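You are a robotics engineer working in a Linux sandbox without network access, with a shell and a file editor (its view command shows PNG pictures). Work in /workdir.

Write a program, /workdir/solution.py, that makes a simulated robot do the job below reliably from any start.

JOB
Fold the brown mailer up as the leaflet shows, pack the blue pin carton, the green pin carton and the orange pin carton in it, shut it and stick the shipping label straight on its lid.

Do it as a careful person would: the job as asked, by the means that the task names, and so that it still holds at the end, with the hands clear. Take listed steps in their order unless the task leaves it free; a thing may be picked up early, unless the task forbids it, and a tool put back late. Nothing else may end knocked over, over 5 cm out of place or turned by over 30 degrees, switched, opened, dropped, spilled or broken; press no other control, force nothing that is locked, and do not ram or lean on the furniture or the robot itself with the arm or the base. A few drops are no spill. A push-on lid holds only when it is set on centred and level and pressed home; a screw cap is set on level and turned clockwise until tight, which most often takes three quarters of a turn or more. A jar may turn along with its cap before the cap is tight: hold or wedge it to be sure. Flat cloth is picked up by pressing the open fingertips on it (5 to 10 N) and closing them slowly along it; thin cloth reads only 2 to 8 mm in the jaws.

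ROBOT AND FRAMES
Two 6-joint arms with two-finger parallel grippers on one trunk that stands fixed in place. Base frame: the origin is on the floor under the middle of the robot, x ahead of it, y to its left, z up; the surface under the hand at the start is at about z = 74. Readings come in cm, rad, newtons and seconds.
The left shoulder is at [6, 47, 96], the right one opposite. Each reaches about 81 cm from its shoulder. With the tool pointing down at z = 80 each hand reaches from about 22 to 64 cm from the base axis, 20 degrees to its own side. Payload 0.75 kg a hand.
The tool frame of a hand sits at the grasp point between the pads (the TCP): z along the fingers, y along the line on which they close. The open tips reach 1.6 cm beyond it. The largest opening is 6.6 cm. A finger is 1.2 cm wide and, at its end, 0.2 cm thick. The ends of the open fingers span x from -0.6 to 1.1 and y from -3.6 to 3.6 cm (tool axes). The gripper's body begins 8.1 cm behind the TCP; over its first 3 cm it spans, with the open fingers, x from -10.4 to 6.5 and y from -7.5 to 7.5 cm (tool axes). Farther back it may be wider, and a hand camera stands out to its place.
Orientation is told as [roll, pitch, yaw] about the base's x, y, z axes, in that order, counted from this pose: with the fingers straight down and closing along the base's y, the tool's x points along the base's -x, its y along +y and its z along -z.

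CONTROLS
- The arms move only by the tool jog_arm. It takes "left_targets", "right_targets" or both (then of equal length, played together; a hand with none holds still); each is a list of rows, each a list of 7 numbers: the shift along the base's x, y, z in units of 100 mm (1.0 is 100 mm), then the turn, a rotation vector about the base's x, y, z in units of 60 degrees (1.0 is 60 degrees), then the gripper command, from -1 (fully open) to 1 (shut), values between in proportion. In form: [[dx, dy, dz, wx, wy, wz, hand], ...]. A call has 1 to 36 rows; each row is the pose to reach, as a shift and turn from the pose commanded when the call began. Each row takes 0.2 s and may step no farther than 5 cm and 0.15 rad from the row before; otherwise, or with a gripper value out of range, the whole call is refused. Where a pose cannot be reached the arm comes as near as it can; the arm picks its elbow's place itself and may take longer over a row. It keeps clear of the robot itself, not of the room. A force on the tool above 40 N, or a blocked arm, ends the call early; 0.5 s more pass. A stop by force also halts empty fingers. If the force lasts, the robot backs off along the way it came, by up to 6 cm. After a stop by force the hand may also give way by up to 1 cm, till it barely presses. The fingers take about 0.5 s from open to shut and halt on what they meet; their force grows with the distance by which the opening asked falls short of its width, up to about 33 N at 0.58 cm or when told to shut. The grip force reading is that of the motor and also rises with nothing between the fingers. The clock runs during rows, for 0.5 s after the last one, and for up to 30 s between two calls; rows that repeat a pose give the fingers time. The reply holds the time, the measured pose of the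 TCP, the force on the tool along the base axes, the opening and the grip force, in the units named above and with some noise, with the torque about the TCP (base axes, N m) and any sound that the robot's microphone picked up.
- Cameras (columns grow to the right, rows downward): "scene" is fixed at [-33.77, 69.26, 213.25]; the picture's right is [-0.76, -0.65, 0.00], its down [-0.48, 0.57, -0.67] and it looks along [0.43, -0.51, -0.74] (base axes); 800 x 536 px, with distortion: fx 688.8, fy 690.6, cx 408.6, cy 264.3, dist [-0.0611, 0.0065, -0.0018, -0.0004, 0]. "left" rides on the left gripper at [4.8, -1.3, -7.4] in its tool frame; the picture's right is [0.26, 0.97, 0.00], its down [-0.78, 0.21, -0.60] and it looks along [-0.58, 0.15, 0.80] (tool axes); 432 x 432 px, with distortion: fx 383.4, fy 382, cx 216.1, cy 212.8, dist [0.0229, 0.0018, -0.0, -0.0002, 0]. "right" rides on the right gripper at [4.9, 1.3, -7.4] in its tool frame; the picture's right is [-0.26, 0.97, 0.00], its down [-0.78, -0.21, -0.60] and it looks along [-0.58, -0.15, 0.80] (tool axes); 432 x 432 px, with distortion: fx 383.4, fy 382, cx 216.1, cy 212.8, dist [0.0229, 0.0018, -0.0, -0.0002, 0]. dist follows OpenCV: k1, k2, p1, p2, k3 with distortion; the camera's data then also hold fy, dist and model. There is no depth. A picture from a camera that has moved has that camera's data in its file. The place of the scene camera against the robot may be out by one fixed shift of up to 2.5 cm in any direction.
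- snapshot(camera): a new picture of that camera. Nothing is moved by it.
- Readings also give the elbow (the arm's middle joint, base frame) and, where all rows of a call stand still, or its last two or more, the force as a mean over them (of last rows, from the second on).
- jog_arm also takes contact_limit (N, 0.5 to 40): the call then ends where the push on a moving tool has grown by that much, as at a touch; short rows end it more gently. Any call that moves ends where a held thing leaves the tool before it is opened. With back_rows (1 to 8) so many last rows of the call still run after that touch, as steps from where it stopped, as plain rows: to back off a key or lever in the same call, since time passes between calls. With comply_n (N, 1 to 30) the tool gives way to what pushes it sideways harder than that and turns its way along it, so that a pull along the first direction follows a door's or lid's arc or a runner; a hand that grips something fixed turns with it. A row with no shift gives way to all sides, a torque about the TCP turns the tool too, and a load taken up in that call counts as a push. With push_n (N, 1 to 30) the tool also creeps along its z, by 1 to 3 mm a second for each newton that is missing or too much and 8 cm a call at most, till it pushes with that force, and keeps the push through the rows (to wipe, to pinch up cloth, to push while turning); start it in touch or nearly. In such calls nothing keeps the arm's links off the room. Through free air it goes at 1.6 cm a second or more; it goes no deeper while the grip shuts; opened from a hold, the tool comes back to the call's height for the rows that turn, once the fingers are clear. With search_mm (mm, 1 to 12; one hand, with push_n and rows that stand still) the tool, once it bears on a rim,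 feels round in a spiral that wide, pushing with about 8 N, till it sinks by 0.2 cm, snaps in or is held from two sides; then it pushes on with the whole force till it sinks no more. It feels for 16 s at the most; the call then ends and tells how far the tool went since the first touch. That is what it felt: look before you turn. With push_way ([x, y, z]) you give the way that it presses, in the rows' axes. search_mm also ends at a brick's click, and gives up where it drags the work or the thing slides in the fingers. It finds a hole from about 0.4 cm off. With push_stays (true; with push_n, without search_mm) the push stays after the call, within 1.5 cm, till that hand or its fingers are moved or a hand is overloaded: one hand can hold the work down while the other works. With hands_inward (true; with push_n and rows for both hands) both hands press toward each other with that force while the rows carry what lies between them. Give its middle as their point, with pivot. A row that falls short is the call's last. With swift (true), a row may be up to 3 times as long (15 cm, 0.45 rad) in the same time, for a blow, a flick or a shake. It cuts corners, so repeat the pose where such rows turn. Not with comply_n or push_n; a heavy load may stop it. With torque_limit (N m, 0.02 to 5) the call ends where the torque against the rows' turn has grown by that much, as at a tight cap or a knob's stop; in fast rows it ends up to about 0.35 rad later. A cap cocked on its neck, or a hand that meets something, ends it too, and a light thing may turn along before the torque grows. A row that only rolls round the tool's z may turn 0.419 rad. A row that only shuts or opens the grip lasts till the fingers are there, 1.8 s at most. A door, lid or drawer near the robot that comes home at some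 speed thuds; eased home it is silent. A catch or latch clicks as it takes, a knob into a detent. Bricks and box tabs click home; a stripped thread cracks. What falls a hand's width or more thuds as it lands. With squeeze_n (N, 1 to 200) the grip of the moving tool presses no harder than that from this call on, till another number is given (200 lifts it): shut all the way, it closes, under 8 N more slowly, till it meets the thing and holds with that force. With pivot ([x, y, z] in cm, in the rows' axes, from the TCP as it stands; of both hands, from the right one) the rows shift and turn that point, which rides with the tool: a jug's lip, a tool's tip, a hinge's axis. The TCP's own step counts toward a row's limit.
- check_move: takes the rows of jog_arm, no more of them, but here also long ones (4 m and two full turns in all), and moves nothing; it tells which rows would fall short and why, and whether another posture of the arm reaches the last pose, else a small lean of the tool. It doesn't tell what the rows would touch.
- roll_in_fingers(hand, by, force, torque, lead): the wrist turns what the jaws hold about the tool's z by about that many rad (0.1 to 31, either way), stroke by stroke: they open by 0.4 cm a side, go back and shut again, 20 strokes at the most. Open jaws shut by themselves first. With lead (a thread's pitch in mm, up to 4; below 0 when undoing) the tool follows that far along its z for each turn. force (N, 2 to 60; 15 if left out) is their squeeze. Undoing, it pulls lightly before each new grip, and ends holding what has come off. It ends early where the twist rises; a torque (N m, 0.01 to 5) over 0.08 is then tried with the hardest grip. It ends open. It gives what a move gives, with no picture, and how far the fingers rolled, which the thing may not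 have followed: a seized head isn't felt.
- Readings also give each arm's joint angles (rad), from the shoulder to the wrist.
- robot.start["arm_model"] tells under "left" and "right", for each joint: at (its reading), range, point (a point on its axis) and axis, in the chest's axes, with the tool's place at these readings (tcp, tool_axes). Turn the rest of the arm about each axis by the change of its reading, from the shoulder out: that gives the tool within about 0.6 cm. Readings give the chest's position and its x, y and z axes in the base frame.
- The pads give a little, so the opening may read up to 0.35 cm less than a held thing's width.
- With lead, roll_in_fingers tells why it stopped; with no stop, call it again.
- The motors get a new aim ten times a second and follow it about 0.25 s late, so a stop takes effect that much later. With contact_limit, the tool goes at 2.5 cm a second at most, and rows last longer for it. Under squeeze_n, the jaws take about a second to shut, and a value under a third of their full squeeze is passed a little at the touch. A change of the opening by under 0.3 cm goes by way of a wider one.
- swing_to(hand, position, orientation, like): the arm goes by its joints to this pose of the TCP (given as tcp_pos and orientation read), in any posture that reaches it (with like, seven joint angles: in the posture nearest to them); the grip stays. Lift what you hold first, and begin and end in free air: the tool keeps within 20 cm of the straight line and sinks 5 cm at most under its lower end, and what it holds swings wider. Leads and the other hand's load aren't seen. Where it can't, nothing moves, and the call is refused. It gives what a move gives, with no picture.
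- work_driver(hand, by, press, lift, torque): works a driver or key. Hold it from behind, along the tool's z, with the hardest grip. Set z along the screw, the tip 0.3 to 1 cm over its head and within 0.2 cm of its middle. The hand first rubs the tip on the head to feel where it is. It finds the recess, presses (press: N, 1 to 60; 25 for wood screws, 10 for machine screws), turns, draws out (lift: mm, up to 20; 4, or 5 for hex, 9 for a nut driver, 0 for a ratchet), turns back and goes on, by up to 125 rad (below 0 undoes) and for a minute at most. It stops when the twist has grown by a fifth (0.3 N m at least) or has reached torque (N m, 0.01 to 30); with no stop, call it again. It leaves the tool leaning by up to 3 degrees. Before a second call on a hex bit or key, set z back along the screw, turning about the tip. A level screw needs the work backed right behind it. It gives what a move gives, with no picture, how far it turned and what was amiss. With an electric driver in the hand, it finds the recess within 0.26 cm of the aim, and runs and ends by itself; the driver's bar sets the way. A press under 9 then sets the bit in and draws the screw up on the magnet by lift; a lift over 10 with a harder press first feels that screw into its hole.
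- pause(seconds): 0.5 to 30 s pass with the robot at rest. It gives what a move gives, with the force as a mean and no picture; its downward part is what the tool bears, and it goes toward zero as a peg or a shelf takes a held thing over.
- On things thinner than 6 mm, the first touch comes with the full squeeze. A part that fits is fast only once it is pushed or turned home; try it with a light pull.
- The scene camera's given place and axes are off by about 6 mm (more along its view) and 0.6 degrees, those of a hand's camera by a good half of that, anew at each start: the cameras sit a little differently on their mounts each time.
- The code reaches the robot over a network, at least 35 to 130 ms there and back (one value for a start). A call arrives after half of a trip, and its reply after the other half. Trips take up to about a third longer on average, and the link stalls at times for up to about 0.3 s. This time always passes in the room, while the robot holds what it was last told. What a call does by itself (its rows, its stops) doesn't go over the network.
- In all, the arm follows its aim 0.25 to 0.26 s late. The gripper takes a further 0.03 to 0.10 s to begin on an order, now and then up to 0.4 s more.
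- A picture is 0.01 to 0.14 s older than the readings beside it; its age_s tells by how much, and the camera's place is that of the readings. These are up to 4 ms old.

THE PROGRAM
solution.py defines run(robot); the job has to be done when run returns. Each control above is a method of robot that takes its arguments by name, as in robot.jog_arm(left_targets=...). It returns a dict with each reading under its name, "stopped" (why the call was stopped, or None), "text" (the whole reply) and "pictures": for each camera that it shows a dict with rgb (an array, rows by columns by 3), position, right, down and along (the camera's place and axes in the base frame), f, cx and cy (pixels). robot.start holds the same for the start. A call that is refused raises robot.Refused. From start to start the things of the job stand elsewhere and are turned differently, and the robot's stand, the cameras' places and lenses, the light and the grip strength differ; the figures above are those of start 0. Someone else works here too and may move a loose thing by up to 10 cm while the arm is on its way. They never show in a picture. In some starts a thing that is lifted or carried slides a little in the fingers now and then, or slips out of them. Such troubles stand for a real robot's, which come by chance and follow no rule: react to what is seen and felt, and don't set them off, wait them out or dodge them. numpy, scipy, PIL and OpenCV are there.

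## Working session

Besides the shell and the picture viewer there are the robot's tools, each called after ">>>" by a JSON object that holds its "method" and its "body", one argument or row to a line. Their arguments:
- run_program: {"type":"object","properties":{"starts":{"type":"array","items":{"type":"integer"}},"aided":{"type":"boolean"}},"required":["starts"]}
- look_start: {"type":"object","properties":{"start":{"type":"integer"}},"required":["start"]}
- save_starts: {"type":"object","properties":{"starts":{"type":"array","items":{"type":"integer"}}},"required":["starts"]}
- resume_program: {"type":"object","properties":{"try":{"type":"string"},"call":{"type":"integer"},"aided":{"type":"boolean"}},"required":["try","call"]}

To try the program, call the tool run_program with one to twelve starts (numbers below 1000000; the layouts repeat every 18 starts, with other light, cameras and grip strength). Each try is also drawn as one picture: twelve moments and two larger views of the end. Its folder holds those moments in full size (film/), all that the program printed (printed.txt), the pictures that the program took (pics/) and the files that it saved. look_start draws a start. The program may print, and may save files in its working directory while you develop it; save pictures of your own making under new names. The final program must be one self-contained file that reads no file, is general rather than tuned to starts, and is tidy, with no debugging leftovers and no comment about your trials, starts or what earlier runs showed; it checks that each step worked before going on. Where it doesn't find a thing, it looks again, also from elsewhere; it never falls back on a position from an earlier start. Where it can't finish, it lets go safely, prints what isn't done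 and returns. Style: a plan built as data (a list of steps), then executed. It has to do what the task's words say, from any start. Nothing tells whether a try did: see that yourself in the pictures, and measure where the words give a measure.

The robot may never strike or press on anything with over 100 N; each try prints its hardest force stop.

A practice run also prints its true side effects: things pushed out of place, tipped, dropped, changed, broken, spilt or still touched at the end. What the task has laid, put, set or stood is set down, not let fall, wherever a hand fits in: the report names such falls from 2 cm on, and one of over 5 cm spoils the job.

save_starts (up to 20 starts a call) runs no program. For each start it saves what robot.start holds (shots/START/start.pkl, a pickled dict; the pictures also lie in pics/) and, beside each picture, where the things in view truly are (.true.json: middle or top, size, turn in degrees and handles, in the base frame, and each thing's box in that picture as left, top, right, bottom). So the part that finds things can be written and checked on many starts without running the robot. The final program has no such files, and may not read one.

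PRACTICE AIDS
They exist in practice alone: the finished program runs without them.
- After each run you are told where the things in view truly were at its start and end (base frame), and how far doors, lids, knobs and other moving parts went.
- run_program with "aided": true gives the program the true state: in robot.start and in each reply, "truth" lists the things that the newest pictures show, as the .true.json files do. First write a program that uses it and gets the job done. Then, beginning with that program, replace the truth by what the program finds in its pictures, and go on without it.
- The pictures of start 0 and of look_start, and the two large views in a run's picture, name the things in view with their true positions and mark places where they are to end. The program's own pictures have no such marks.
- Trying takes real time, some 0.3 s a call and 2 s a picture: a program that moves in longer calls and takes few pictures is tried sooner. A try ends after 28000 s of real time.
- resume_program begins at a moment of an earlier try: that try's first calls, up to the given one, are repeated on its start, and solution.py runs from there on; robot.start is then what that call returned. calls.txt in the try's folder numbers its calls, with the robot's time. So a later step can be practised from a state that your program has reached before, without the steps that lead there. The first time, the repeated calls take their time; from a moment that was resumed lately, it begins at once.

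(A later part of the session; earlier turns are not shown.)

```bash
cd /workdir/dev; cat fold2.py; cat x4.py
```

```text
TABLE = 74.0
U, V = np.array([1.0, 0, 0]), np.array([0, 1.0, 0])
OTHER = {'left': 'right', 'right': 'left'}
USE_OFF = True
FLAP = 64
NOSAVE = ('arms',)


def cos(a):
    return np.cos(np.radians(a))


def sin(a):
    return np.sin(np.radians(a))


def leaning(azimuth, lean):
    """The pointing direction of a tool whose wrist leans by so many degrees toward this azimuth."""
    return -np.array([cos(azimuth) * sin(lean), sin(azimuth) * sin(lean), cos(lean)])


class Job:
    def __init__(self, robot):
        self.arms = Arms(robot)
        self.tray, self.folds, self.lane = None, {}, 3.0

    def look(self):
        if not DRY:
            self.arms.robot.snapshot(camera='scene')
            self.tray, self.folds = true_pose(self), true_folds(self)
            S(self, 'look')

    def aimed(self, point, along, closing, spot=TIP):
        return self.tray @ tip(point, tool(along, closing), spot)

    def toward(self, vector):
        return self.tray[:3, :3] @ vector


def stand_by(job, hand):
    s = SIDE[hand]
    return job.aimed([-5, s * 24, 14], leaning(s * 100, 15), V)


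def press(job, force, width=0.0, rise=6.0, **poses):
    arms = job.arms
    arms.go(free=True, **{h: way(shifted(T, rise * UP), ZERO, width) for h, T in poses.items()})
    arms.go(step=2, **{h: shifted(T, 0.6 * UP) for h, T in poses.items()})
    arms.settle(*poses)
    arms.go(step=0.4, **{h: way(T, -6 * UP) for h, T in poses.items()})
    arms.go(**{h: way(arms.at(h), -force * UP) for h in poses})
    S(job, 'press', *poses)


def let_go(job, *hands, rise=11.0):
    arms = job.arms
    if hands:
        arms.go(**{h: [way(None, ZERO), shifted(arms.aim[h], rise * UP)] for h in hands})


def wall_hold(job, hand):
    s = SIDE[hand]
    return job.aimed([0.5, s * 17.3, CARD], leaning(s * 90, 45), s * U, np.array([1.0, 0, 1.6]))


def base_hold(job, hand):
    s = SIDE[hand]
    return job.aimed([-1.0, s * 6.0, CARD], leaning(s * 115, 5), -V)


def slide(job, goal, hands, carried=()):
    arms, start = job.arms, job.tray
    paths = {}
    for h in hands + carried:
        grip = inv(start) @ arms.aim[h]
        poses = [between(start, goal, t) @ grip for t in np.linspace(0, 1, 5)]
        down = arms.push[h] * UP
        paths[h] = [way(B, down + 0.4 * abs(down[2]) * unit(B[:3, 3] - A[:3, 3])) for A, B in zip(poses, poses[1:])] + [way(None, down)]
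    arms.go(step=1.5, angle=0.06, **paths)
    job.tray = goal
    S(job, 'slid', *hands)


def place_blank(job):
    job.look()
    press(job, 10, 4.0, **{h: job.aimed([0, s * 13.5, CARD], leaning(s * 90, 20), s * U, np.array([1.0, 0, 1.6])) for h, s in SIDE.items()})
    slide(job, pose([32, job.lane, TABLE]), HANDS)
    let_go(job, *HANDS)
    job.look()


def squeeze_flaps(job, angle=75, load=10.0):
    """Presses on the edges of both side flaps at once, so that they buckle up at their inner creases."""
    arms = job.arms
    slip = {h: np.zeros(3) for h in HANDS}

    def finger(hand, a, back=0.0, up=0.0):
        s = SIDE[hand]
        point = [0.5, s * (18.7 + (7.27 + back) * cos(a)), (7.27 + back) * sin(a) + up] + slip[hand]
        return job.aimed(point, leaning(s * 90, 10 + 0.2 * a), V, TIP + [0, s * 3.3, 0])

    def astray(hand):
        return job.tray[:3, :3].T @ (arms.at(hand)[:3, 3] - finger(hand, 0)[:3, 3])

    def thrust(hand, a, force):
        return job.toward([0, -SIDE[hand] * force * cos(a), -force * sin(a)])
    arms.go(free=True, **{h: way(finger(h, 0, 1.0, 6), ZERO, 6.6) for h in HANDS})
    arms.go(step=2, **{h: finger(h, 0, 1.0, 0.6) for h in HANDS})
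    arms.settle(*HANDS, within=0.2)
    arms.go(step=0.4, **{h: way(finger(h, 0, 1.0), -7 * UP) for h in HANDS})
    for h in HANDS:
        slip[h] += astray(h) * UP
    S(job, f'land', *HANDS)
    arms.go(step=0.3, **{h: [way(finger(h, 0), thrust(h, 0, load) - 5 * UP), way(None, thrust(h, 0, load) - 2 * UP)] for h in HANDS})
    for h in HANDS:
        slip[h] += astray(h) * V
    S(job, f'load {slip}', *HANDS)
    job.moving = [h + ' inner' for h in HANDS]
    arms.go(step=1, **{h: [way(finger(h, a), thrust(h, a, load - a / 20) + UP * cos(a)) for a in np.linspace(0, angle, 9)[1:]] for h in HANDS})
    job.folds.update({h + ' inner': angle for h in HANDS})
    S(job, 'up', *HANDS)
    arms.go(step=1.5, **{h: way(finger(h, angle, 1.5), ZERO) for h in HANDS})
    job.folds.update({h + ' inner': 32 for h in HANDS})
    S(job, 'off', *HANDS)


def flap_grip(job, hand, u, lean, angle=FLAP, r=4.8, out=0.0):
    s = SIDE[hand]
    along = -np.array([0, s * cos(angle), sin(angle)])
    normal = np.array([0, sin(angle), -s * cos(angle)])
    R = turn(normal * np.radians(lean)) @ tool(along, normal)
    return job.tray @ pose([u, s * 18.7, 0.15] - r * along + s * out * normal, R)


def take_flap_paths(job, hand, u, lean):
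    s = SIDE[hand]
    grip = flap_grip(job, hand, u, lean)
    spot = TIP + [0, s * 3.3, 0]
    outside = [tip(apply(job.tray, [u, s * v, h]), grip[:3, :3], spot) for v, h in ((27.2, 6), (27.0, 1.2))]
    return [way(outside[0], ZERO, 6.6), outside[1], flap_grip(job, hand, u, lean, r=5.1, out=1.0), way(grip, None, 2.0), way(None, None, 0.0)]


def rock(job, u, angle):
    """Rocks the blank that both hands hold over the crease at u, so that the table bends the wall beyond it."""
    arms = job.arms
    grips = {h: inv(job.tray) @ arms.aim[h] for h in HANDS}
    job.moving = list(PANELS)

    def at(hand, a):
        R = ry(np.radians(a) * np.sign(u))
        return way(job.tray @ pose(np.array([u, 0, 0]) - R @ [u, 0, 0], R) @ grips[hand], job.toward([np.sign(u) * 2.0 * (a > 0), 0, -7 if a > 0 else -2]))
    arms.go(step=2, angle=0.1, hold=6, **{h: [at(h, a) for a in np.linspace(0, angle, 6)] for h in HANDS})
    S(job, 'rocked', *HANDS)
    arms.go(step=2, angle=0.13, **{h: [at(h, a) for a in np.linspace(angle, 0, 5)[1:]] for h in HANDS})
    job.folds['back' if u > 0 else 'front'] = 0.5 * (angle - 7)
    job.moving = []
    S(job, 'flat', *HANDS)


def drop_flaps(job, *hands):
    arms = job.arms
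    job.moving = [h + ' inner' for h in HANDS]
    arms.go(**{h: [way(None, ZERO, 3.0), way(None, None, 6.0), arms.aim[h] @ pose([0, 0, -7])] for h in hands})
    job.folds.update({h + ' inner': 32 for h in hands})
    job.moving = []


def bear_down(job, hand, force):
    arms = job.arms
    arms.go(step=0.4, **{hand: way(shifted(arms.aim[hand], -0.7 * UP), -6 * UP)})
    arms.go(**{hand: way(arms.at(hand), -force * UP)})
    S(job, 'bears', hand)


def start_back(job):
    arms = job.arms
    job.moving = [h + ' inner' for h in HANDS]
    arms.go(step=2, angle=0.14, hold=2, **{h: take_flap_paths(job, h, 3.7, -3) for h in HANDS})
    job.folds.update({h + ' inner': FLAP for h in HANDS})
    S(job, 'pinched', *HANDS)
    rock(job, 5.65, 55)
    drop_flaps(job, 'left')
    job.moving = [h + ' inner' for h in HANDS]
    bear_down(job, 'right', 12)
    job.look()


def raise_back(job):
    arms = job.arms

    def finger(a, off=0.8, v=7.3):
        along = leaning(np.interp(a, (30, 70, 110, 150), (95, 90, 75, 62)), np.interp(a, (25, 55, 150), (63, 75, 68)))
        return job.aimed([5.65 + 22.6 * cos(a) + off * sin(a), v, 0.15 + 22.6 * sin(a) - off * cos(a)], along, U)
    arms.go(free=True, left=way(shifted(finger(22, 5.5, 15.5), 6 * UP), ZERO, 0.0))
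    arms.go(left=[finger(22, 5.5, 12), finger(22, 5.5)])
    S(job, 'under', 'left')
    job.moving = list(PANELS)
    for stage in (np.linspace(22, 90, 7), np.linspace(100, 146, 5)):
        arms.go(step=3, left=[finger(a) for a in stage])
        job.folds['back'] = min(stage[-1], 137)
        S(job, 'raising', 'left', 'right')
    arms.pause(9)
    S(job, 'held', 'left')
    arms.go(left=[finger(a) for a in range(135, 64, -10)] + [finger(65, v=21)])
    job.folds['back'] = 79
    job.moving = []
    job.look()


def carry(job):
    arms = job.arms
    goal = pose([44, job.lane, TABLE])
    grip = inv(job.tray) @ arms.aim['right']
    arms.go(free=True, left=stand_by(job, 'left'), right=way(None, ZERO))
    job.moving = list(PANELS)
    arms.go(step=2, right=shifted(goal @ grip, 0.3 * UP))
    job.tray = goal
    drop_flaps(job, 'right')
    job.look()


def lift_front(job, angle=70, load=12.0):
    arms = job.arms
    slip = np.zeros(3)

    def finger(a, back=0.0, up=0.0):
        point = [-5.65 - (7.3 + back) * cos(a), -8.3, (7.3 + back) * sin(a) + up] + slip
        return job.tray @ tip(point, ry(-np.radians(9 + 0.15 * a)) @ tool(leaning(90, 18), U), np.array([1.0, -1.5, 1.6]))

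    def astray():
        return job.tray[:3, :3].T @ (arms.at('left')[:3, 3] - finger(0)[:3, 3])

    def thrust(a):
        return job.toward([load * cos(a), 0, -load * sin(a)])
    hold = job.aimed([2.7, -10.7, CARD], leaning(-94, 50), -U, np.array([1.0, 0, 1.6]))
    arms.go(free=True, left=[job.aimed([-12, 20, 12], leaning(100, 15), V), way(finger(0, 1.0, 6), ZERO, 3.0)], right=[stand_by(job, 'right'), shifted(hold, job.toward([-2, -4, 8]))])
    press(job, 22, rise=4, right=hold)
    arms.go(step=2, left=finger(0, 1.0, 0.6))
    arms.settle('left', within=0.2)
    arms.go(step=0.4, left=way(finger(0, 1.0), -7 * UP))
    slip += astray() * UP
    S(job, 'land', 'left')
    down = arms.push['right']
    arms.go(step=0.3, left=[way(finger(0), thrust(0) - 5 * UP), way(None, thrust(0) - 2 * UP)], right=way(None, down - 0.6 * thrust(0)))
    slip += astray() * U
    S(job, f'load {slip}', 'left', 'right')
    job.moving = ['front']
    angles = np.linspace(0, angle, 9)[1:]
    arms.go(step=1, left=[way(finger(a), thrust(a) + 2.5 * UP * cos(a)) for a in angles], right=[way(None, down - 0.6 * thrust(0) * cos(a)) for a in angles])
    job.folds['front'] = angle
    S(job, 'up', 'left', 'right')
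    arms.go(step=1.5, left=way(finger(angle, 1.5), ZERO), right=way(None, down))
    job.folds['front'] = 33
    job.moving = []
    S(job, 'off', 'left')


def bend_front(job):
    arms = job.arms

    def finger(a, r=5.5, off=0.4):
        R = ry(-np.radians(np.interp(a, (25, 70, 140), (14, 24, 15)))) @ tool(leaning(90, 18), U)
        return job.tray @ tip([-5.65 - r * cos(a) - off * sin(a), -7.5, 0.15 + r * sin(a) - off * cos(a)], R)
    arms.go(step=2.5, left=[way(finger(42, 10.5), None, 0.0), finger(15, 8.8)])
    job.moving = ['front']
    for stage, end in (([finger(22, 7.2), finger(35, 6.0)] + [finger(a) for a in np.linspace(50, 90, 4)], 90), ([finger(a) for a in np.linspace(105, 142, 4)], 137)):
        arms.go(step=1.2, left=stage)
        job.folds['front'] = end
        S(job, 'front', 'left', 'right')
    arms.pause(9)
    S(job, 'held', 'left')
    arms.go(step=1.5, left=[finger(a) for a in (120, 100, 80)] + [finger(70, 5.5, 1.5), shifted(finger(70, 5.5, 1.5), 6 * UP)])
    job.folds['front'] = 80
    job.moving = []
    job.look()


def ear_finger(job, hand, wall, a, up=0.0):
    s, w = SIDE[hand], 1 if wall == 'back' else -1
    frame = panel_frames(job.folds)[wall]
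    point = apply(frame, [w * (5.65 + 4.6), s * (10.49 + 4.0 * cos(a) + 0.6 * sin(a)), 0.15 + 4.0 * sin(a) - 0.6 * cos(a)]) + up * UP
    if wall == 'front':
        return job.aimed(point, leaning(s * 90, 20), s * U)
    azimuth, lean, roll = (np.interp(a, (10, 50, 95, 150), k) for k in ((95, 105, 150, 182), (48, 36, 24, 31), (-15, -30, -45, -40)))
    along = leaning(s * azimuth, lean)
    return job.aimed(point, along, turn(along * np.radians(s * roll)) @ np.cross(UP, along))


def fold_ears(job, hand):
    arms, s = job.arms, SIDE[hand]
    for wall in ('back', 'front'):
        name = f'{hand} {wall} ear'
        start = ear_finger(job, hand, wall, -15)
        outside = shifted(start, job.toward([0, s * 4, 2.5]))
        arms.go(free=True, **{hand: [way(shifted(outside, job.toward([-3, s * 3, 4])), ZERO, 0.0), outside]})
        arms.go(step=2, **{hand: start})
        job.moving = [name]
        arms.go(step=1.3, **{hand: [ear_finger(job, hand, wall, a) for a in np.linspace(5, 165, 9)]})
        job.folds[name] = 160
        S(job, name, hand)
        arms.pause(2)
        arms.go(step=1.5, **{hand: [ear_finger(job, hand, wall, 130), ear_finger(job, hand, wall, 100, 1)]})
        job.folds[name] = 88
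        job.moving = []
        arms.go(**{hand: shifted(arms.aim[hand], job.toward([0, s * 6, 5]))})
        S(job, 'off', hand)
    job.look()


def hold_base(job, hand):
    arms = job.arms
    let_go(job, *[h for h in HANDS if arms.push[h].any()])
    arms.go(free=True, **{h: stand_by(job, h) for h in HANDS})
    arms.go(free=True, **{hand: way(shifted(base_hold(job, hand), job.toward([-5, SIDE[hand] * 14, 13])), ZERO, 0.0)})
    press(job, 18, rise=11, **{hand: base_hold(job, hand)})


def roll_side(job, hand):
    arms, s, holder = job.arms, SIDE[hand], OTHER[hand]

    arms.go(free=True, **{hand: stand_by(job, hand)})

    def finger(outer, inner, r, tilt, width=0.0, off=0.4):
        flap = outer + inner
        point = [-1.5, s * (10.82 + 7.75 * cos(outer) + r * cos(flap) + off * sin(flap)), 0.15 + 7.75 * sin(outer) + r * sin(flap) - off * cos(flap)]
        R = rx(-s * np.radians(tilt)) @ tool(leaning(180, min(4 + 0.5 * outer, 22)), V)
        return way(job.tray @ tip(point, R, TIP - [0, s * width / 2, 0]), None, width)
    start = job.folds[hand + ' inner'] + job.folds.get(hand + ' top', 0)
    job.moving = [hand + ' inner', hand + ' outer', hand + ' top']
    arms.go(step=2.5, **{hand: [finger(0, start, 11, 22, off=2), finger(0, start, 7.5, 22, off=2), finger(0, start, 4.5, 22, off=1.5)]})
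    for stage in ([finger(0, 80, 4.5, 20), finger(15, 85, 4.6, 16), finger(30, 85, 4.6, 12)], [finger(a, 85, 4.8, 8) for a in (45, 60, 75, 90)]):
        arms.go(step=1.2, **{hand: stage})
        S(job, 'outer', hand)
    job.folds.update({hand + ' outer': 90, hand + ' inner': 85})
    arms.go(step=1.2, **{hand: [finger(90, 85, 5, 0, 0.0), finger(90, 85, 5.2, 0, 3.3), finger(90, 85, 5.2, 0, 6.6)]})
    S(job, 'opened', hand)

    def jaws(z, width, v):
        return way(job.aimed([-1.5, s * v, z], leaning(180, 22), V), None, width)
    arms.go(**{holder: [way(None, ZERO), shifted(arms.aim[holder], 4 * UP), shifted(arms.aim[holder], job.toward([0, -s * 2, 9]))]})
    arms.go(free=True, **{holder: shifted(arms.aim[holder], job.toward([-4, -s * 10, 2]))})
    arms.go(step=1.2, **{hand: jaws(3.5, 6.6, 8.7)})
    job.folds[hand + ' inner'] = 135
    S(job, 'down', hand)
    arms.go(step=0.4, hold=3, **{hand: jaws(3.0, 0.0, 10.47)})
    job.folds.update({hand + ' top': 90, hand + ' inner': 90})
    S(job, 'squeezed', hand)
    arms.go(hold=1, **{hand: jaws(3.0, 3.0, 10.47)})
    arms.go(**{hand: jaws(11, 3.0, 10.47)})
    job.moving = []
    job.look()


def carton_grip(centre, yaw, hand='left'):
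    for lean in range(0, 41, 5):
        best = []
        for flip in (0, 180):
            long = np.array([cos(yaw + flip), sin(yaw + flip), 0])
            home = np.sign(long @ (np.array([6, 47, 0]) - centre))
            T = tip([centre[0], centre[1], TABLE + 0.45], tool(-UP - np.tan(np.radians(lean)) * home * long, np.cross(UP, long)))
            if reachable(hand, T) and reachable(hand, shifted(T, 8 * UP + 1.5 * unit(T[:3, 3] - [6, 47, 96]))):
                best.append((abs(inverse(hand, T)[5]), flip, T))
        if best:
            return min(best)[2]


def park(job):
    arms = job.arms
    job.look()
    if DRY:
        return
    for x in (42, 34, 26):
        for attempt in range(3):
            job.look()
            things = sorted((t for n, t in arms.robot.truth.items() if n.endswith('carton') and t['centre'][1] < 42), key=lambda t: -t['centre'][1])
            if not things:
                return
            t = things[0]
            c = np.array(t['centre'])
            grip = carton_grip(c, t['yaw'])
            arms.go(free=True, left=way(shifted(grip, 5 * UP), ZERO, 5.5))
            arms.go(step=2, left=[grip, way(None, None, 0.0)], hold=3)
            S(job, t['name'], 'left')
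            held = inv(pose(c, rz(np.radians(t['yaw'])))) @ grip
            spots = [pose([x, 48, c[2] + 0.15], rz(np.radians(a))) @ held for a in (90, -90)]
            spot = min((T for T in spots if reachable('left', T)), key=lambda T: abs(inverse('left', T)[5] - inverse('left', grip)[5]))
            try:
                arms.go(left=[shifted(grip, 2.8 * UP), shifted(spot, 2.8 * UP), shifted(spot, UP), spot], hold=1)
            except Trouble:
                arms.go(left=way(shifted(arms.aim['left'], 6 * UP), None, 5.5))
                arms.go(free=True, left=pose([35, 45, 90], DOWN))
                continue
            arms.go(left=[way(None, None, 5.0), way(), shifted(spot, 6 * UP)])
            break


PLAN = [(park,), (place_blank,), (squeeze_flaps,), (start_back,), (raise_back,), (carry,), (lift_front,), (bend_front,), (fold_ears, 'left'), (hold_base, 'left'), (fold_ears, 'right'), (roll_side, 'right'), (hold_base, 'right'), (roll_side, 'left')]


def slant(s, azimuth, lean, roll):
    """Tool axes: rolled about the vertical, then with the wrist leaning toward the azimuth; mirrored for s = -1."""
    return turn(np.radians(lean) * np.array([-sin(s * azimuth), cos(s * azimuth), 0])) @ rz(np.radians(s * roll)) @ DOWN


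def blend(x, table):
    return [np.interp(x, list(table), column) for column in zip(*table.values())]


def behind_back(job, hand, a, r=20.0, v=7.0, off=0.7, tray=None):
    s = SIDE[hand]
    high = blend(a, {30: (95, 63, -90), 60: (100, 75, -90), 90: (88, 73, -90), 120: (70, 68, -80)})
    R = slant(s, *blend(r, {5.8: (60, 30, -30), 13: (52, 42, -45), 20: high}))
    return (job.tray if tray is None else tray) @ tip([5.65 + r * cos(a) + off * sin(a), s * v, 0.15 + r * sin(a) - off * cos(a)], R)


def raise_back(job):
    arms = job.arms
    arms.go(free=True, left=way(shifted(behind_back(job, 'left', 22, 22.6, 15.5, 5.5), 6 * UP), ZERO, 0.0))
    arms.go(left=[behind_back(job, 'left', 22, 22.6, v, 5.5) for v in (12, 7.3)])
    job.moving = list(PANELS)
    arms.go(step=3, left=[behind_back(job, 'left', a, 22.6, 7.3) for a in np.linspace(22, 118, 9)])
    job.folds['back'] = 110
    S(job, 'raised', 'left', 'right')


def crease_back(job, depth=166):
    arms = job.arms
    job.moving = list(PANELS)
    arms.go(step=2.5, left=[behind_back(job, 'left', 120, 13, 5), behind_back(job, 'left', 125, 5.8, 2, 0.5)])
    job.folds['back'] = 125
    S(job, 'low', 'left', 'right')
    for a in (140, 155, 161, 167):
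        normal = job.toward([-sin(a), 0, cos(a)])
        arms.go(step=1, hold=1, left=way(behind_back(job, 'left', a, 5.8, 2, 0.4), np.interp(a, (130, 148), (4, 14)) * normal))
        job.folds['back'] = a
        S(job, f'press {a}', 'left', 'right')
        job.look()
        if job.folds['back'] > 148:
            break
    arms.pause(3)
    arms.go(step=2.5, left=[way(behind_back(job, 'left', 125, 5.8, 2), ZERO), behind_back(job, 'left', 112, 13, 5), behind_back(job, 'left', 100),
                            behind_back(job, 'left', 75), behind_back(job, 'left', 75, v=22)])
    job.folds['back'] = 88
    job.moving = []
    job.look()


def tilted(tray, u, angle):
    R = ry(np.radians(angle))
    return tray @ pose(np.array([u, 0, 0]) - R @ [u, 0, 0], R)


def wall_grip(tray, hand, a, r=5.0, lean=10.0):
    s = SIDE[hand]
    normal = np.array([sin(a), 0, cos(a)])
    R = turn(normal * np.radians(-s * lean)) @ tool([cos(a), 0, -sin(a)], s * normal)
    return tray @ pose([-5.65 - r * cos(a), s * 8.0, 0.15 + r * sin(a)], R)


def bear_down(job, hand, force):
    arms = job.arms
    arms.go(step=0.4, **{hand: way(shifted(arms.aim[hand], -0.5 * UP), -8 * UP)})
    arms.go(**{hand: way(arms.at(hand), -force * UP)})
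    if not DRY and abs(force - arms.force(hand)[2]) > 4:
        arms.go(**{hand: way(None, -(2 * force - arms.force(hand)[2]) * UP)})
    S(job, 'bears', hand)


def shift_tray(job, hand, x, y):
    arms = job.arms
    grip, job.tray = inv(job.tray) @ arms.at(hand), pose([x, y, TABLE])
    job.moving = list(PANELS)
    arms.go(step=1.5, **{hand: [way(arms.at(hand), -3 * UP), job.tray @ grip]})
    bear_down(job, hand, 25)
    job.moving = []
    job.look()


def take_front(job, tilt=47):
    arms, flat = job.arms, job.tray
    grip = inv(flat) @ arms.aim['right']
    job.moving = list(PANELS)
    arms.go(free=True, left=way(wall_grip(tilted(flat, 5.65, tilt + 12), 'left', 0, 13), None, 6.0), right=way(None, -2 * UP))
    arms.go(step=2, angle=0.1, right=[tilted(flat, 5.65, a) @ grip for a in np.linspace(0, tilt, 5)[1:]])
    job.tray = tilted(flat, 5.65, tilt)
    S(job, 'tilted', 'right')
    arms.go(step=2, hold=2, left=[wall_grip(job.tray, 'left', 0, 10), wall_grip(job.tray, 'left', 0), way(None, None, 2.0), way(None, None, 0.0)])
    S(job, 'pinched', 'left', 'right')
    drop_flaps(job, 'right')
    job.moving = list(PANELS)
    goal = pose([43.5, job.lane, TABLE])
    path = [wall_grip(tilted(between(flat, goal, t), 5.65, tilt * k), 'left', a) for t, k, a in ((0.4, 0.75, 20), (0.8, 0.4, 45), (1, 0.1, 75))]
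    arms.go(step=2, left=path, right=[way(), way(), shifted(arms.aim['right'], [0, -3, 6])])
    job.tray, job.folds['front'] = goal, 75
    S(job, 'down', 'left')
    arms.go(step=1, hold=8, left=[way(wall_grip(goal, 'left', 90), -5 * UP), wall_grip(goal, 'left', 104)])
    job.folds['front'] = 104
    S(job, 'over', 'left')
    arms.go(step=1, left=wall_grip(goal, 'left', 90))
    job.folds['front'] = 89
    job.moving = ['front']
    bear_down(job, 'left', 14)
    job.look()


EAR_SLANTS = {
    'back': {-30: (80, 48, 100), 10: (74, 52, 118), 50: (84, 48, 120), 65: (97, 42, 115), 85: (108, 41, 128), 110: (108, 47, 155), 130: (108, 50, 190), 155: (108, 54, 208)},
    'front': {-28: (105, 50, 135), 90: (96, 48, 135), 155: (80, 54, 135)}}


def ear_finger(job, hand, wall, a, up=0.0):
    s, w = SIDE[hand], 1 if wall == 'back' else -1
    h, r = (np.interp(a, (45, 120), (2.0, 2.2)), 4.4) if wall == 'back' else (3.6, 4.3)
    point = apply(panel_frames({wall: 87})[wall], [w * (5.65 + h), s * (10.49 + r * cos(a) + 0.6 * sin(a)), 0.15 + r * sin(a) - 0.6 * cos(a)])
    return job.tray @ tip(point + [0, s * 0.015 * max(-a, 0), up], slant(s, *blend(a, EAR_SLANTS[wall])))


def ear(job, hand, wall):
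    arms, s = job.arms, SIDE[hand]
    name = f'{hand} {wall} ear'
    start = ear_finger(job, hand, wall, -50 if wall == 'back' else -28)
    outside = shifted(start, job.toward([0, s * 2, 4]))
    arms.go(free=True, **{hand: [way(shifted(outside, job.toward([0, s * 2, 6])), ZERO, 0.0), outside]})
    arms.go(step=2, **{hand: start})
    job.moving = [name]
    for stage in ((-25, -5, 15), (30, 45), (65, 85, 105), (125, 145, 170)):
        arms.go(step=1.3, **{hand: [ear_finger(job, hand, wall, a) for a in stage]})
        job.folds[name] = stage[-1]
        S(job, f'ear {stage[-1]}', hand)
    arms.pause(1)
    arms.go(step=1.5, **{hand: [ear_finger(job, hand, wall, 130), ear_finger(job, hand, wall, 100, 0.5), ear_finger(job, hand, wall, 75, 2)]})
    job.folds[name] = 88
    arms.go(**{hand: shifted(arms.aim[hand], job.toward([-1, s * 6, 7]))})
    job.moving = []
    job.look()


def push_lid(job, hand):
    arms = job.arms
    arms.go(free=True, **{hand: behind_back(job, hand, 62, v=24)})
    job.moving = ['back', 'lid', 'tuck']
    arms.go(**{hand: [behind_back(job, hand, a) for a in (62, 80, 93, 93, 70)] + [behind_back(job, hand, 70, v=24)]})
    job.folds['back'] = 88
    job.moving = []
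    job.look()


def raise_side(job, hand):
    arms, s = job.arms, SIDE[hand]

    def grip(outer, flap, r, lean=8, width=0.0):
        along = -np.array([0, s * cos(flap), sin(flap)])
        normal = np.array([0, sin(flap), -s * cos(flap)])
        R = turn(normal * np.radians(-lean)) @ tool(along, normal)
        return way(job.tray @ tip([-1.0, s * (10.82 + 7.31 * cos(outer)), 0.15 + 7.31 * sin(outer)] - r * along, R), None, width)
    job.moving = [hand + ' inner', hand + ' outer', hand + ' top', 'front']
    path = take_flap_paths(job, hand, -0.5, 0)
    arms.go(free=True, **{hand: path[0]})
    arms.go(step=2, angle=0.14, hold=2, **{hand: path[1:]})
    S(job, 'pinched', hand)
    arms.go(step=1.5, hold=3, **{hand: [grip(25, 64, 3.8, 3), grip(55, 70, 3.9, 5), grip(80, 78, 3.9)]})
    S(job, 'raised', hand)
    arms.go(step=2, **{hand: [grip(45, 72, 3.9), grip(45, 72, 4.2, width=2), grip(42, 70, 9.5, width=2)]})
    job.folds.update({hand + ' outer': 42, hand + ' inner': 25})
    job.look()


CALIPER = {65: (50, 10, 2.3, -2.0), 80: (40, 11, 2.3, -2.0), 95: (26, 15, 2.3, -1.8), 110: (20, 17, 2.5, -1.5), 130: (15, 22, 3.1, -1.0), 160: (8, 26, 3.1, -0.4), 180: (0, 28, 3.1, 0)}


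def caliper(job, hand, bend, width=None, out=0.0, up=0.0, steeper=0.0):
    """The jaws astride the side wall's top, one tip on the outer wall and one on the flap, which is bent in so far."""
    s = SIDE[hand]
    lean, back, depth, u = blend(bend, CALIPER)
    R = rx(-s * np.radians(lean - steeper)) @ ry(-np.radians(back)) @ DOWN
    if width is None:
        width = min((depth * sin(bend) + 0.33 + np.interp(bend, (65, 180), (0, 0.6))) / -cos(bend + lean), 6.6)
    return way(job.tray @ tip([u, s * (11.0 + out), 7.5 - depth + up], R, TIP + [0, s * width / 2, 0]), None, width)


def roll_side(job, hand):
    arms, holder = job.arms, OTHER[hand]
    job.moving = [hand + ' inner', hand + ' outer', hand + ' top', 'front']
    arms.go(free=True, **{hand: caliper(job, hand, 65, 1, 12.5, 6.5, 10)})
    arms.go(step=2, **{hand: [caliper(job, hand, 65, *k) for k in ((1, 11, 1, 10), (1, 8, -2.0, 4), (3, 5.5, -1.6), (6.6, 4.5, -1.0))]})
    S(job, 'near', hand, holder)
    for stage in ((65,), (80, 95), (110, 130), (145, 160)):
        arms.go(step=1.2, **{hand: [caliper(job, hand, b) for b in stage]})
        b = stage[-1]
        job.folds.update({hand + ' outer': 90, hand + ' top': max(b - 95, 0), hand + ' inner': min(b, 95)})
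        S(job, f'bend {b}', hand, holder)


def seat(job, hand):
    arms = job.arms
    for width in (1.6, 1.1, 0.0, 1.6, 0.0):
        arms.go(step=1, hold=3, **{hand: caliper(job, hand, 180, width, out=-0.5 * (width == 0))})
        S(job, f'squeezed {width}', hand)
    arms.go(hold=1, **{hand: way(None, ZERO, 3.5)})
    S(job, 'loose', hand)
    arms.go(**{hand: arms.aim[hand] @ pose([0, 0, -8])})
    job.moving = []
    arms.go(free=True, **{hand: stand_by(job, hand)})
    job.look()


def setup(job):
    job.tray = pose([31.5, job.lane, TABLE])
    job.folds = {'left inner': 30, 'right inner': 30}
    job.arms.aim = {h: stand_by(job, h) for h in HANDS}


PLAN = [(setup,), (start_back,), (raise_back,), (crease_back,), (take_front,), (shift_tray, 'left', 42, 3), (ear, 'right', 'back'), (ear, 'right', 'front'),
        (push_lid, 'right'), (raise_side, 'right'), (roll_side, 'right'), (seat, 'right'), (leave, 'left')]
```

```bash
cd /workdir/dev; cat devrun.py; cat mk.py; cat x1.py; cat dry.py
```

```text
import pickle, builtins, copy
np.set_printoptions(precision=2,suppress=True,linewidth=200)
if not DRY:
    _out=open('out.txt','w')
    def print(*a,**k): builtins.print(*a,file=_out,flush=True,**k)
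OFF={'right':np.radians([-1.2,0.5,-1.0,3.2,-0.7,1.2]),'left':np.radians([0,-0.6,1.2,0,-1.0,-1.0])}
SHORT={'front wall':'front','back wall':'back','lid':'lid','tuck flap':'tuck'}
for _s in HANDS:
    for _n,_k in(('outer wall','outer'),('wall top','top'),('inner wall','inner'),('front ear','front ear'),('back ear','back ear'),('lid wing','wing')): SHORT[_s+' '+_n]=_s+' '+_k
class Tap:
    def __init__(s,robot): s.r=robot; s.start=robot.start; s.Refused=robot.Refused; s.log=[('start',None,robot.start)]; s.truth={t['name']:t for t in robot.start.get('truth',[])}; s.base=0; s.fresh=set()
    def __getattr__(s,n):
        def f(**k):
            r=getattr(s.r,n)(**k); s.log.append((n,k,r)); s.truth.update({t['name']:t for t in r.get('truth',[])}); s.fresh={t['name'] for t in r.get('truth',[])}
            extra=[l for l in r['text'].split('\n') if l.strip() and not l.startswith(('left_','right_','chest','clock','left joints','right joints','stops so'))]
            if extra and n!='snapshot': print('   !',s.base+len(s.log)-1,extra)
            return r
        return f
def true_folds(job):
    R=job.arms.robot; t=R.truth; f={k:t['brown mailer '+n]['now'] for n,k in SHORT.items() if 'brown mailer '+n in t}
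    for w,sg,kids in(('back',1,('left back ear','right back ear','lid')),('front',-1,('left front ear','right front ear'))):
        if 'brown mailer '+w+' wall' not in R.fresh and 'brown mailer' in R.fresh:
            for k in kids:
                if 'brown mailer '+k in R.fresh and abs(f[k])<8:
                    p=apply(inv(true_pose(job)),t['brown mailer '+k]['centre']); f[w]=np.degrees(np.arctan2(p[2]-0.15,sg*p[0]-5.65)); break
    return f
def true_pose(job): m=job.arms.robot.truth['brown mailer']; return pose([m['centre'][0],m['centre'][1],74.0],rz(np.radians(m['yaw']+90)))
def S(job,tag='',*hands):
    if DRY: return
    a=job.arms; R=a.robot; m=R.truth.get('brown mailer'); ab=lambda k:k if ' ' not in k else k[0].upper()+''.join(w[0] for w in k.split()[1:])
    o=f'[{R.base+len(R.log)-1}] {tag}'
    for h in hands: o+=f' {h[0]}: e{a.at(h)[:3,3]-a.aim[h][:3,3]} F{a.force(h).round(0)} w{a.opening(h)}'
    if m: o+=f" | {m['centre']} y{m['yaw']+90:.0f} t{m['tilt']:.0f} "+' '.join(f"{ab(k)}{'=' if any(SHORT.get(n[13:])==k for n in R.fresh) else '~'}{v:.0f}" for k,v in true_folds(job).items() if abs(v)>1.5)
    print(o)
def run(robot):
    tap=Tap(robot); job=Job(tap); a=job.arms; marks={}
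    if USE_OFF: a.offset=dict(OFF); a.aim={h:a.at(h) for h in HANDS}
    if RESUME:
        tap.base,da,dj,tr=pickle.loads(RESUME[1]); a.__dict__.update(da); job.__dict__.update(dj); tap.truth={**tr,**tap.truth}
    def mark(n):
        marks[n]=pickle.dumps((tap.base+len(tap.log)-1,{k:v for k,v in a.__dict__.items() if k not in('robot','reply','raw','q')},{k:v for k,v in job.__dict__.items() if k not in NOSAVE},tap.truth))
        pickle.dump(marks,open('marks.pkl','wb')); print('==',n,'call',tap.base+len(tap.log)-1,'t',a.reply['clock'])
    try:
        names=['_'.join([p[0].__name__]+[str(x).replace(' ','') for x in p[1:]]) for p in PLAN]
        names=[n+('' if n not in names[:i] else str(names[:i].count(n)+1)) for i,n in enumerate(names)]
        for n,p in list(zip(names,PLAN))[names.index(RESUME[2]) if RESUME else 0:]:
            mark(n)
            if n==STOP: break
            p[0](job,*p[1:])
        else: mark('end')
    except Exception:
        import traceback; print(traceback.format_exc()[-900:])
    finally: pickle.dump(tap.log,open('log.pkl','wb'))
import sys,pickle,glob
a=sys.argv[1:]; res=None; stop=None
if '%' in a: i=a.index('%'); stop=a[i+1]; a=a[:i]+a[i+2:]
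if '@' in a:
    i=a.index('@'); t,m=a[i+1],a[i+2]; first=a[i+3] if len(a)>i+3 else m; a=a[:i]
    d=glob.glob(f'/workdir/runs/{t}*')[0]; M=pickle.load(open(d+'/marks.pkl','rb')); res=(m,M[m],first)
    print('try',d.split('/')[-1],'call',pickle.loads(M[m])[0])
open('/workdir/solution.py','w').write(f'RESUME={res!r}\nDRY=False\nSTOP={stop!r}\n'+''.join(open(f).read() for f in ['kin.py','arms.py','model.py']+a+['devrun.py']))


def ear_finger(job, hand, wall, a, up=0.0, h=3.2):
    s, w = SIDE[hand], 1 if wall == 'back' else -1
    frame = panel_frames(job.folds)[wall]
    point = apply(frame, [w * (5.65 + h), s * (10.49 + 4.2 * cos(a) + 0.6 * sin(a)), 0.15 + 4.2 * sin(a) - 0.6 * cos(a)]) + up * UP
    if wall == 'front':
        return job.aimed(point, leaning(s * 85, 20), s * U)
    azimuth, lean, roll = (np.interp(a, (10, 50, 95, 150), k) for k in ((95, 105, 150, 182), (48, 36, 24, 31), (-15, -30, -45, -40)))
    along = leaning(s * azimuth, lean)
    return job.aimed(point, along, turn(along * np.radians(s * roll)) @ np.cross(UP, along))


def ear(job, hand, wall):
    arms, s = job.arms, SIDE[hand]
    job.look()
    name = f'{hand} {wall} ear'
    start = ear_finger(job, hand, wall, -15 if wall == 'back' else -28)
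    outside = shifted(start, job.toward([0, s * 4, 3.5]))
    arms.go(free=True, **{hand: [way(job.aimed([-12, s * 20, 12], leaning(s * 100, 15), V), ZERO, 0.0)] * (wall == 'back') + [shifted(outside, job.toward([-3, s * 3, 4])), outside]})
    arms.go(step=2, **{hand: start})
    job.moving = [name]
    for stage in ((5, 15), (30, 45), (65, 85, 105), (125, 145, 165)):
        arms.go(step=1.3, **{hand: [ear_finger(job, hand, wall, a) for a in stage]})
        job.folds[name] = stage[-1]
        S(job, f'ear {stage[-1]}', hand)
        if stage[-1] == 45 and not DRY:
            arms.robot.snapshot(camera='scene')
    arms.pause(1)
    arms.go(step=1.5, **{hand: [ear_finger(job, hand, wall, 130), ear_finger(job, hand, wall, 100, 2)]})
    job.folds[name] = 88
    arms.go(**{hand: shifted(arms.aim[hand], job.toward([-3 * (wall == 'back'), s * 6, 6]))})
    job.moving = []


def push_lid(job):
    arms = job.arms
    job.look()

    def finger(a, off=0.8, v=7.0):
        return job.aimed([5.65 + 20 * cos(a) + off * sin(a), v, 0.15 + 20 * sin(a) - off * cos(a)], leaning(92, 72), U)
    arms.go(free=True, left=finger(52, v=24))
    job.moving = ['back', 'lid', 'tuck']
    arms.go(left=[finger(52), finger(70), finger(93), finger(93), finger(65), finger(65, v=24)])
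    job.folds['back'] = 78
    job.moving = []


def wall_grip(job, hand, a=90, r=5.0, v=6.5):
    s = SIDE[hand]
    normal = np.array([sin(a), 0, cos(a)])
    R = turn(normal * np.radians(-s * 20)) @ tool([cos(a), 0, -sin(a)], -s * normal)
    return job.tray @ pose([-5.65 - r * cos(a), s * v, 0.15 + r * sin(a)], R)


def hold_front(job, hand):
    arms, s = job.arms, SIDE[hand]
    job.look()
    job.moving = ['front']
    arms.go(**{hand: [way(None, ZERO), shifted(arms.aim[hand], job.toward([-2, s * 2, 4])), shifted(arms.aim[hand], job.toward([-5, s * 6, 11]))]})
    arms.go(free=True, **{hand: way(wall_grip(job, hand, 80, 11.5), ZERO, 5.0), OTHER[hand]: stand_by(job, OTHER[hand])})
    arms.go(step=2, hold=2, **{hand: [wall_grip(job, hand, 78), way(None, None, 2.0), way(None, None, 0.0)]})
    arms.go(**{hand: way(wall_grip(job, hand, 89), -5 * UP)})
    bear_down(job, hand, 14)
    job.folds['front'] = 89
    job.look()


def raise_side(job, hand):
    arms, s, holder = job.arms, SIDE[hand], OTHER[hand]

    def grip(outer, flap, r, lean=10, width=0.0):
        along = -np.array([0, s * cos(flap), sin(flap)])
        normal = np.array([0, sin(flap), -s * cos(flap)])
        R = turn(normal * np.radians(-lean)) @ tool(along, normal)
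        return way(job.tray @ tip([-1.0, s * (10.82 + 7.31 * cos(outer)), 0.15 + 7.31 * sin(outer)] - r * along, R, TIP + [0, s * max(width - 0.3, 0) / 2, 0]), None, width)
    job.moving = [hand + ' inner', hand + ' outer', hand + ' top', 'front']
    path = take_flap_paths(job, hand, -0.5, 0)
    arms.go(free=True, **{hand: path[0]})
    arms.go(step=2, angle=0.14, hold=2, **{hand: path[1:]})
    S(job, 'pinched', hand)
    arms.go(step=1.5, **{hand: [grip(25, 64, 3.8, 3), grip(55, 75, 3.9, 5), grip(88, 92, 3.9, 5)]})
    S(job, 'raised', hand)
    arms.go(step=1.5, **{hand: [grip(85, 92, 3.9, 5, 2), grip(72, 84, 3.9, 5, 5.5), grip(72, 80, 1.5, 5, 5.5), grip(72, 80, -0.1, 5, 5.5)]})
    S(job, 'deep', hand)
    arms.go(hold=3, step=0.7, **{hand: grip(72, 80, -0.1, 5)})
    S(job, 'clamped', hand)
    for stage in (((50, 95),), ((18, 108),), ((40, 108),)):
        arms.go(step=1.5, **{hand: [grip(o, f, -0.1) for o, f in stage]})
        S(job, f'at {stage[-1]}', hand)
    arms.go(step=2.5, **{hand: [grip(40, 108, 0.5, 10, 2.0), grip(40, 105, 4, 10, 3.0), grip(38, 100, 9.5, 10, 3.0)]})
    job.folds.update({hand + ' outer': 40, hand + ' top': 40, hand + ' inner': 15})
    job.look()


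def roll_side(job, hand):
    arms, s, holder = job.arms, SIDE[hand], OTHER[hand]

    def caliper(bend, out=0.0, up=0.0, d=4.0, most=6.6):
        """The jaws astride the side wall's top, one tip on the outer wall and one on the flap, which is bent in so far."""
        lean = min(90 - bend / 2, 55)
        width = min(2 * d * cos(bend / 2) + 1.0 * sin(bend / 2), most)
        R = rx(-s * np.radians(lean)) @ tool(leaning(180, np.interp(lean, (0, 35, 55), (12, 12, 6))), V)
        return way(job.tray @ tip([-0.8, s * (11.0 + out), 7.7 - d + up], R, TIP + [0, s * width / 2, 0]), None, width)
    job.moving = [hand + ' inner', hand + ' outer', hand + ' top', 'front']
    arms.go(free=True, **{hand: caliper(70, 12.5, 8, most=1)})
    arms.go(step=2, **{hand: [caliper(70, 10.5, 1.5, most=1), caliper(70, 8, -1.0, most=1), caliper(70, 5.5, -0.3, most=3), caliper(70, 4.5, 0.2)]})
    S(job, 'near', hand, holder)
    for stage in (((70, 4),), ((90, 4), (110, 4)), ((130, 4), (150, 4)), ((165, 4.3),)):
        arms.go(step=1.2, **{hand: [caliper(b, d=d) for b, d in stage]})
        b = stage[-1][0]
        job.folds.update({hand + ' outer': 90, hand + ' top': max(b - 95, 0), hand + ' inner': min(b, 95)})
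        S(job, f'bend {b}', hand, holder)


def seat(job, hand):
    arms, s, holder = job.arms, SIDE[hand], OTHER[hand]

    def jaws(h, width, down=0):
        return way(job.tray @ tip([-0.8, s * (11.0 - max(width, 1) / 2), h], tool(leaning(180, 12), V)), -down * UP, width)
    arms.go(step=1, hold=2, **{hand: [jaws(3.0, 3.6), jaws(3.0, 0)]})
    S(job, 'squeezed', hand)
    for k in range(2):
        w = arms.opening(hand)
        h = (3.0, 2.5, 2.0, 1.5, 1.5, 1.5)[k]
        arms.go(step=1, hold=3, **{hand: [jaws(h, w + 0.9), jaws(h, w + 0.9), jaws(h, 0, 6), jaws(h, 0, 24)]})
        S(job, 'squeezed', hand)
    arms.go(hold=1, **{hand: way(None, ZERO, 3.5)})
    S(job, 'loose', hand)
    arms.go(**{hand: shifted(arms.aim[hand], 9 * UP)})
    job.moving = []
    arms.go(free=True, **{hand: stand_by(job, hand)})
    job.look()


def leave(job, hand):
    arms = job.arms
    job.moving = ['front']
    arms.go(**{hand: [way(None, ZERO, 3.0), way(None, None, 5.0), arms.aim[hand] @ pose([0, 0, -7])]})
    job.look()


def setup(job):
    job.tray = pose([44, job.lane, TABLE])
    job.folds = {'front': 71, 'back': 73, 'left inner': 30, 'right inner': 30}
    job.arms.aim = {'right': job.aimed([2.7, -10.7, CARD], leaning(-94, 50), -U), 'left': job.aimed([-10, -7, 11], leaning(110, 25), U)}


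PLAN = [(setup,), (ear, 'left', 'back'), (hold_front, 'right'), (ear, 'left', 'front'), (push_lid,), (raise_side, 'left'), (roll_side, 'left'), (seat, 'left'), (leave, 'right')]
import sys
from scipy.spatial import cKDTree
from PIL import Image
DRY=True; RESUME=None; STOP=None
src=open('/workdir/dev/dz.py').read()
exec(''.join(open('/workdir/dev/'+f).read() for f in ['kin.py','arms.py','model.py']+sys.argv[1].split(',')+['devrun.py']))
exec(src[src.index('def loft'):].replace('def hand(','def handpts(').replace('=hand(T,w)','=handpts(T,w)').replace('pr(hand(T,w))','pr(handpts(T,w))'))
class Fake:
    Refused=ValueError; truth={}
    start={'left_tcp_pos':[34.3,8.5,101],'right_tcp_pos':[33,-25,107],'left_orientation':[0,0,0],'right_orientation':[0,0,0],'left_grip_width':6.6,'right_grip_width':6.6,'clock':0}
clock=[0]; ROWS={}; ims=[]; DRAW=[int(x) for x in sys.argv[3].split(',')] if len(sys.argv)>3 else []; count=[0]
_commands=Arms.commands
def commands(s,h,rows,moving): ROWS[h]=(rows,moving); return _commands(s,h,rows,moving)
Arms.commands=commands
_go=Arms.go
def go(s,**k):
    before=dict(job.folds); _go(s,**k); count[0]+=1
    mv=set(getattr(job,'moving',[]))
    for n,(p,*_) in PANELS.items():
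        if p in mv and not p in('front','back') or (p in mv and p=='back' and 'lid' in mv) or (p in mv and p=='front' and len(mv)==1): mv.add(n)
    F=panel_frames(job.folds); worst={}; m=PART!='tip'
    def rep(k,D,i): 
        j=np.argmin(np.where(m,D,99))
        if D[j]<worst.get(k,(0.7,))[0]: worst[k]=(D[j],PART[j],i)
    n=len(ROWS['left'][0])
    for i in range(n):
        PP={}
        for h in HANDS:
            T,f,w=ROWS[h][0][i]; P=PP[h]=handpts(T,w)
            if not ROWS[h][1] or all(np.allclose(r[0],T) for r in ROWS[h][0]) and n>1: continue
            q=inverse(h,T); d=np.linalg.norm(T[:3,3]-T[:3,2]*WRIST-[6,47*SIDE[h],96])
            if d>58.5: worst[h[0]+' far']=min(worst.get(h[0]+' far',(0,)),(-d,'',i))
            if q[4]<0.3: worst[h[0]+' sing']=min(worst.get(h[0]+' sing',(9,)),(q[4],'',i))
            if abs(q[5])>2.9 or q[4]>2.1 or abs(q[3])>2.8: worst[h[0]+' lim']=(0,str(q),i)
            rep(h[0]+' table',P[:,2]-74,i); rep(h[0]+' plate',np.hypot(np.maximum(P[:,0]-19,0),np.maximum(P[:,2]-83,0))-0.5,i)
            rep(h[0]+' feeder',np.hypot(np.maximum(P[:,1]-(job.lane-35),0),np.maximum(P[:,2]-81.6,0)),i) if getattr(job,'feeder_check',True) else 0
            for nm,M in F.items():
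                if nm not in mv: rep(h[0]+' '+nm,pdist(apply(inv(job.tray@M),P),PANELS[nm][3]),i)
        g=cKDTree(PP['left']).query(PP['right'],distance_upper_bound=3)[0].min()
        if g<worst.get('hands',(1.8,))[0]: worst['hands']=(g,'',i)
    if worst: print(f'  #{count[0]} line {sys._getframe(1).f_lineno-LINE0} {sys._getframe(1).f_code.co_name} n={n}:',' '.join(f'[{k} {v[0]:.1f} {v[1]}@{v[2]}]' for k,v in worst.items()))
    if count[0] in DRAW: PEND.append(1)
PEND=[]
def flush():
    if PEND: PEND.clear(); ims.append(draw(job.tray,job.folds,**{h:(job.arms.aim[h],job.arms.width[h]) for h in HANDS}))
def S(job,tag='',*hands):
    flush()
    if getattr(job,'moving',[]):
        import io,contextlib; b=io.StringIO()
        with contextlib.redirect_stdout(b): check('',job.tray,job.folds,**{h:(job.arms.aim[h],job.arms.width[h]) for h in HANDS})
        if '[' in b.getvalue() and len(sys.argv)>3: print(f'    at #{count[0]}',tag,b.getvalue().strip())
LINE0=''.join(open('/workdir/dev/'+f).read() for f in ['kin.py','arms.py','model.py']).count('\n')
Arms.go=go
def joints(h,T):
    q=inverse(h,T)
    if q is None: raise Trouble(f'{h} {T[:3,3]} unreachable')
    return q
def send(s,c,swift):
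    for h in HANDS:
        prev=s.command[h]
        for T,_ in c[h]:
            d,a=gap(prev,T); prev=T
            if d>(15 if swift else 5) or a>(0.45 if swift else 0.15): print('  ROW TOO LONG',count[0]+1,h,round(d,1),round(a,2))
        s.command[h]=prev; s.q[h]=inverse(h,s.aim[h])
    clock[0]+=0.2*len(c['left'])+0.65
Arms.send=send
Arms.pause=lambda s,seconds: clock.__setitem__(0,clock[0]+seconds)
job=Job(Fake()); job.lane=float(sys.argv[2]); job.tray=pose([33,job.lane,74])
for p in PLAN:
    print('==',p[0].__name__,p[1:],round(clock[0]),'#',count[0]); p[0](job,*p[1:])
print('end',clock[0])
if ims: save(ims)
```

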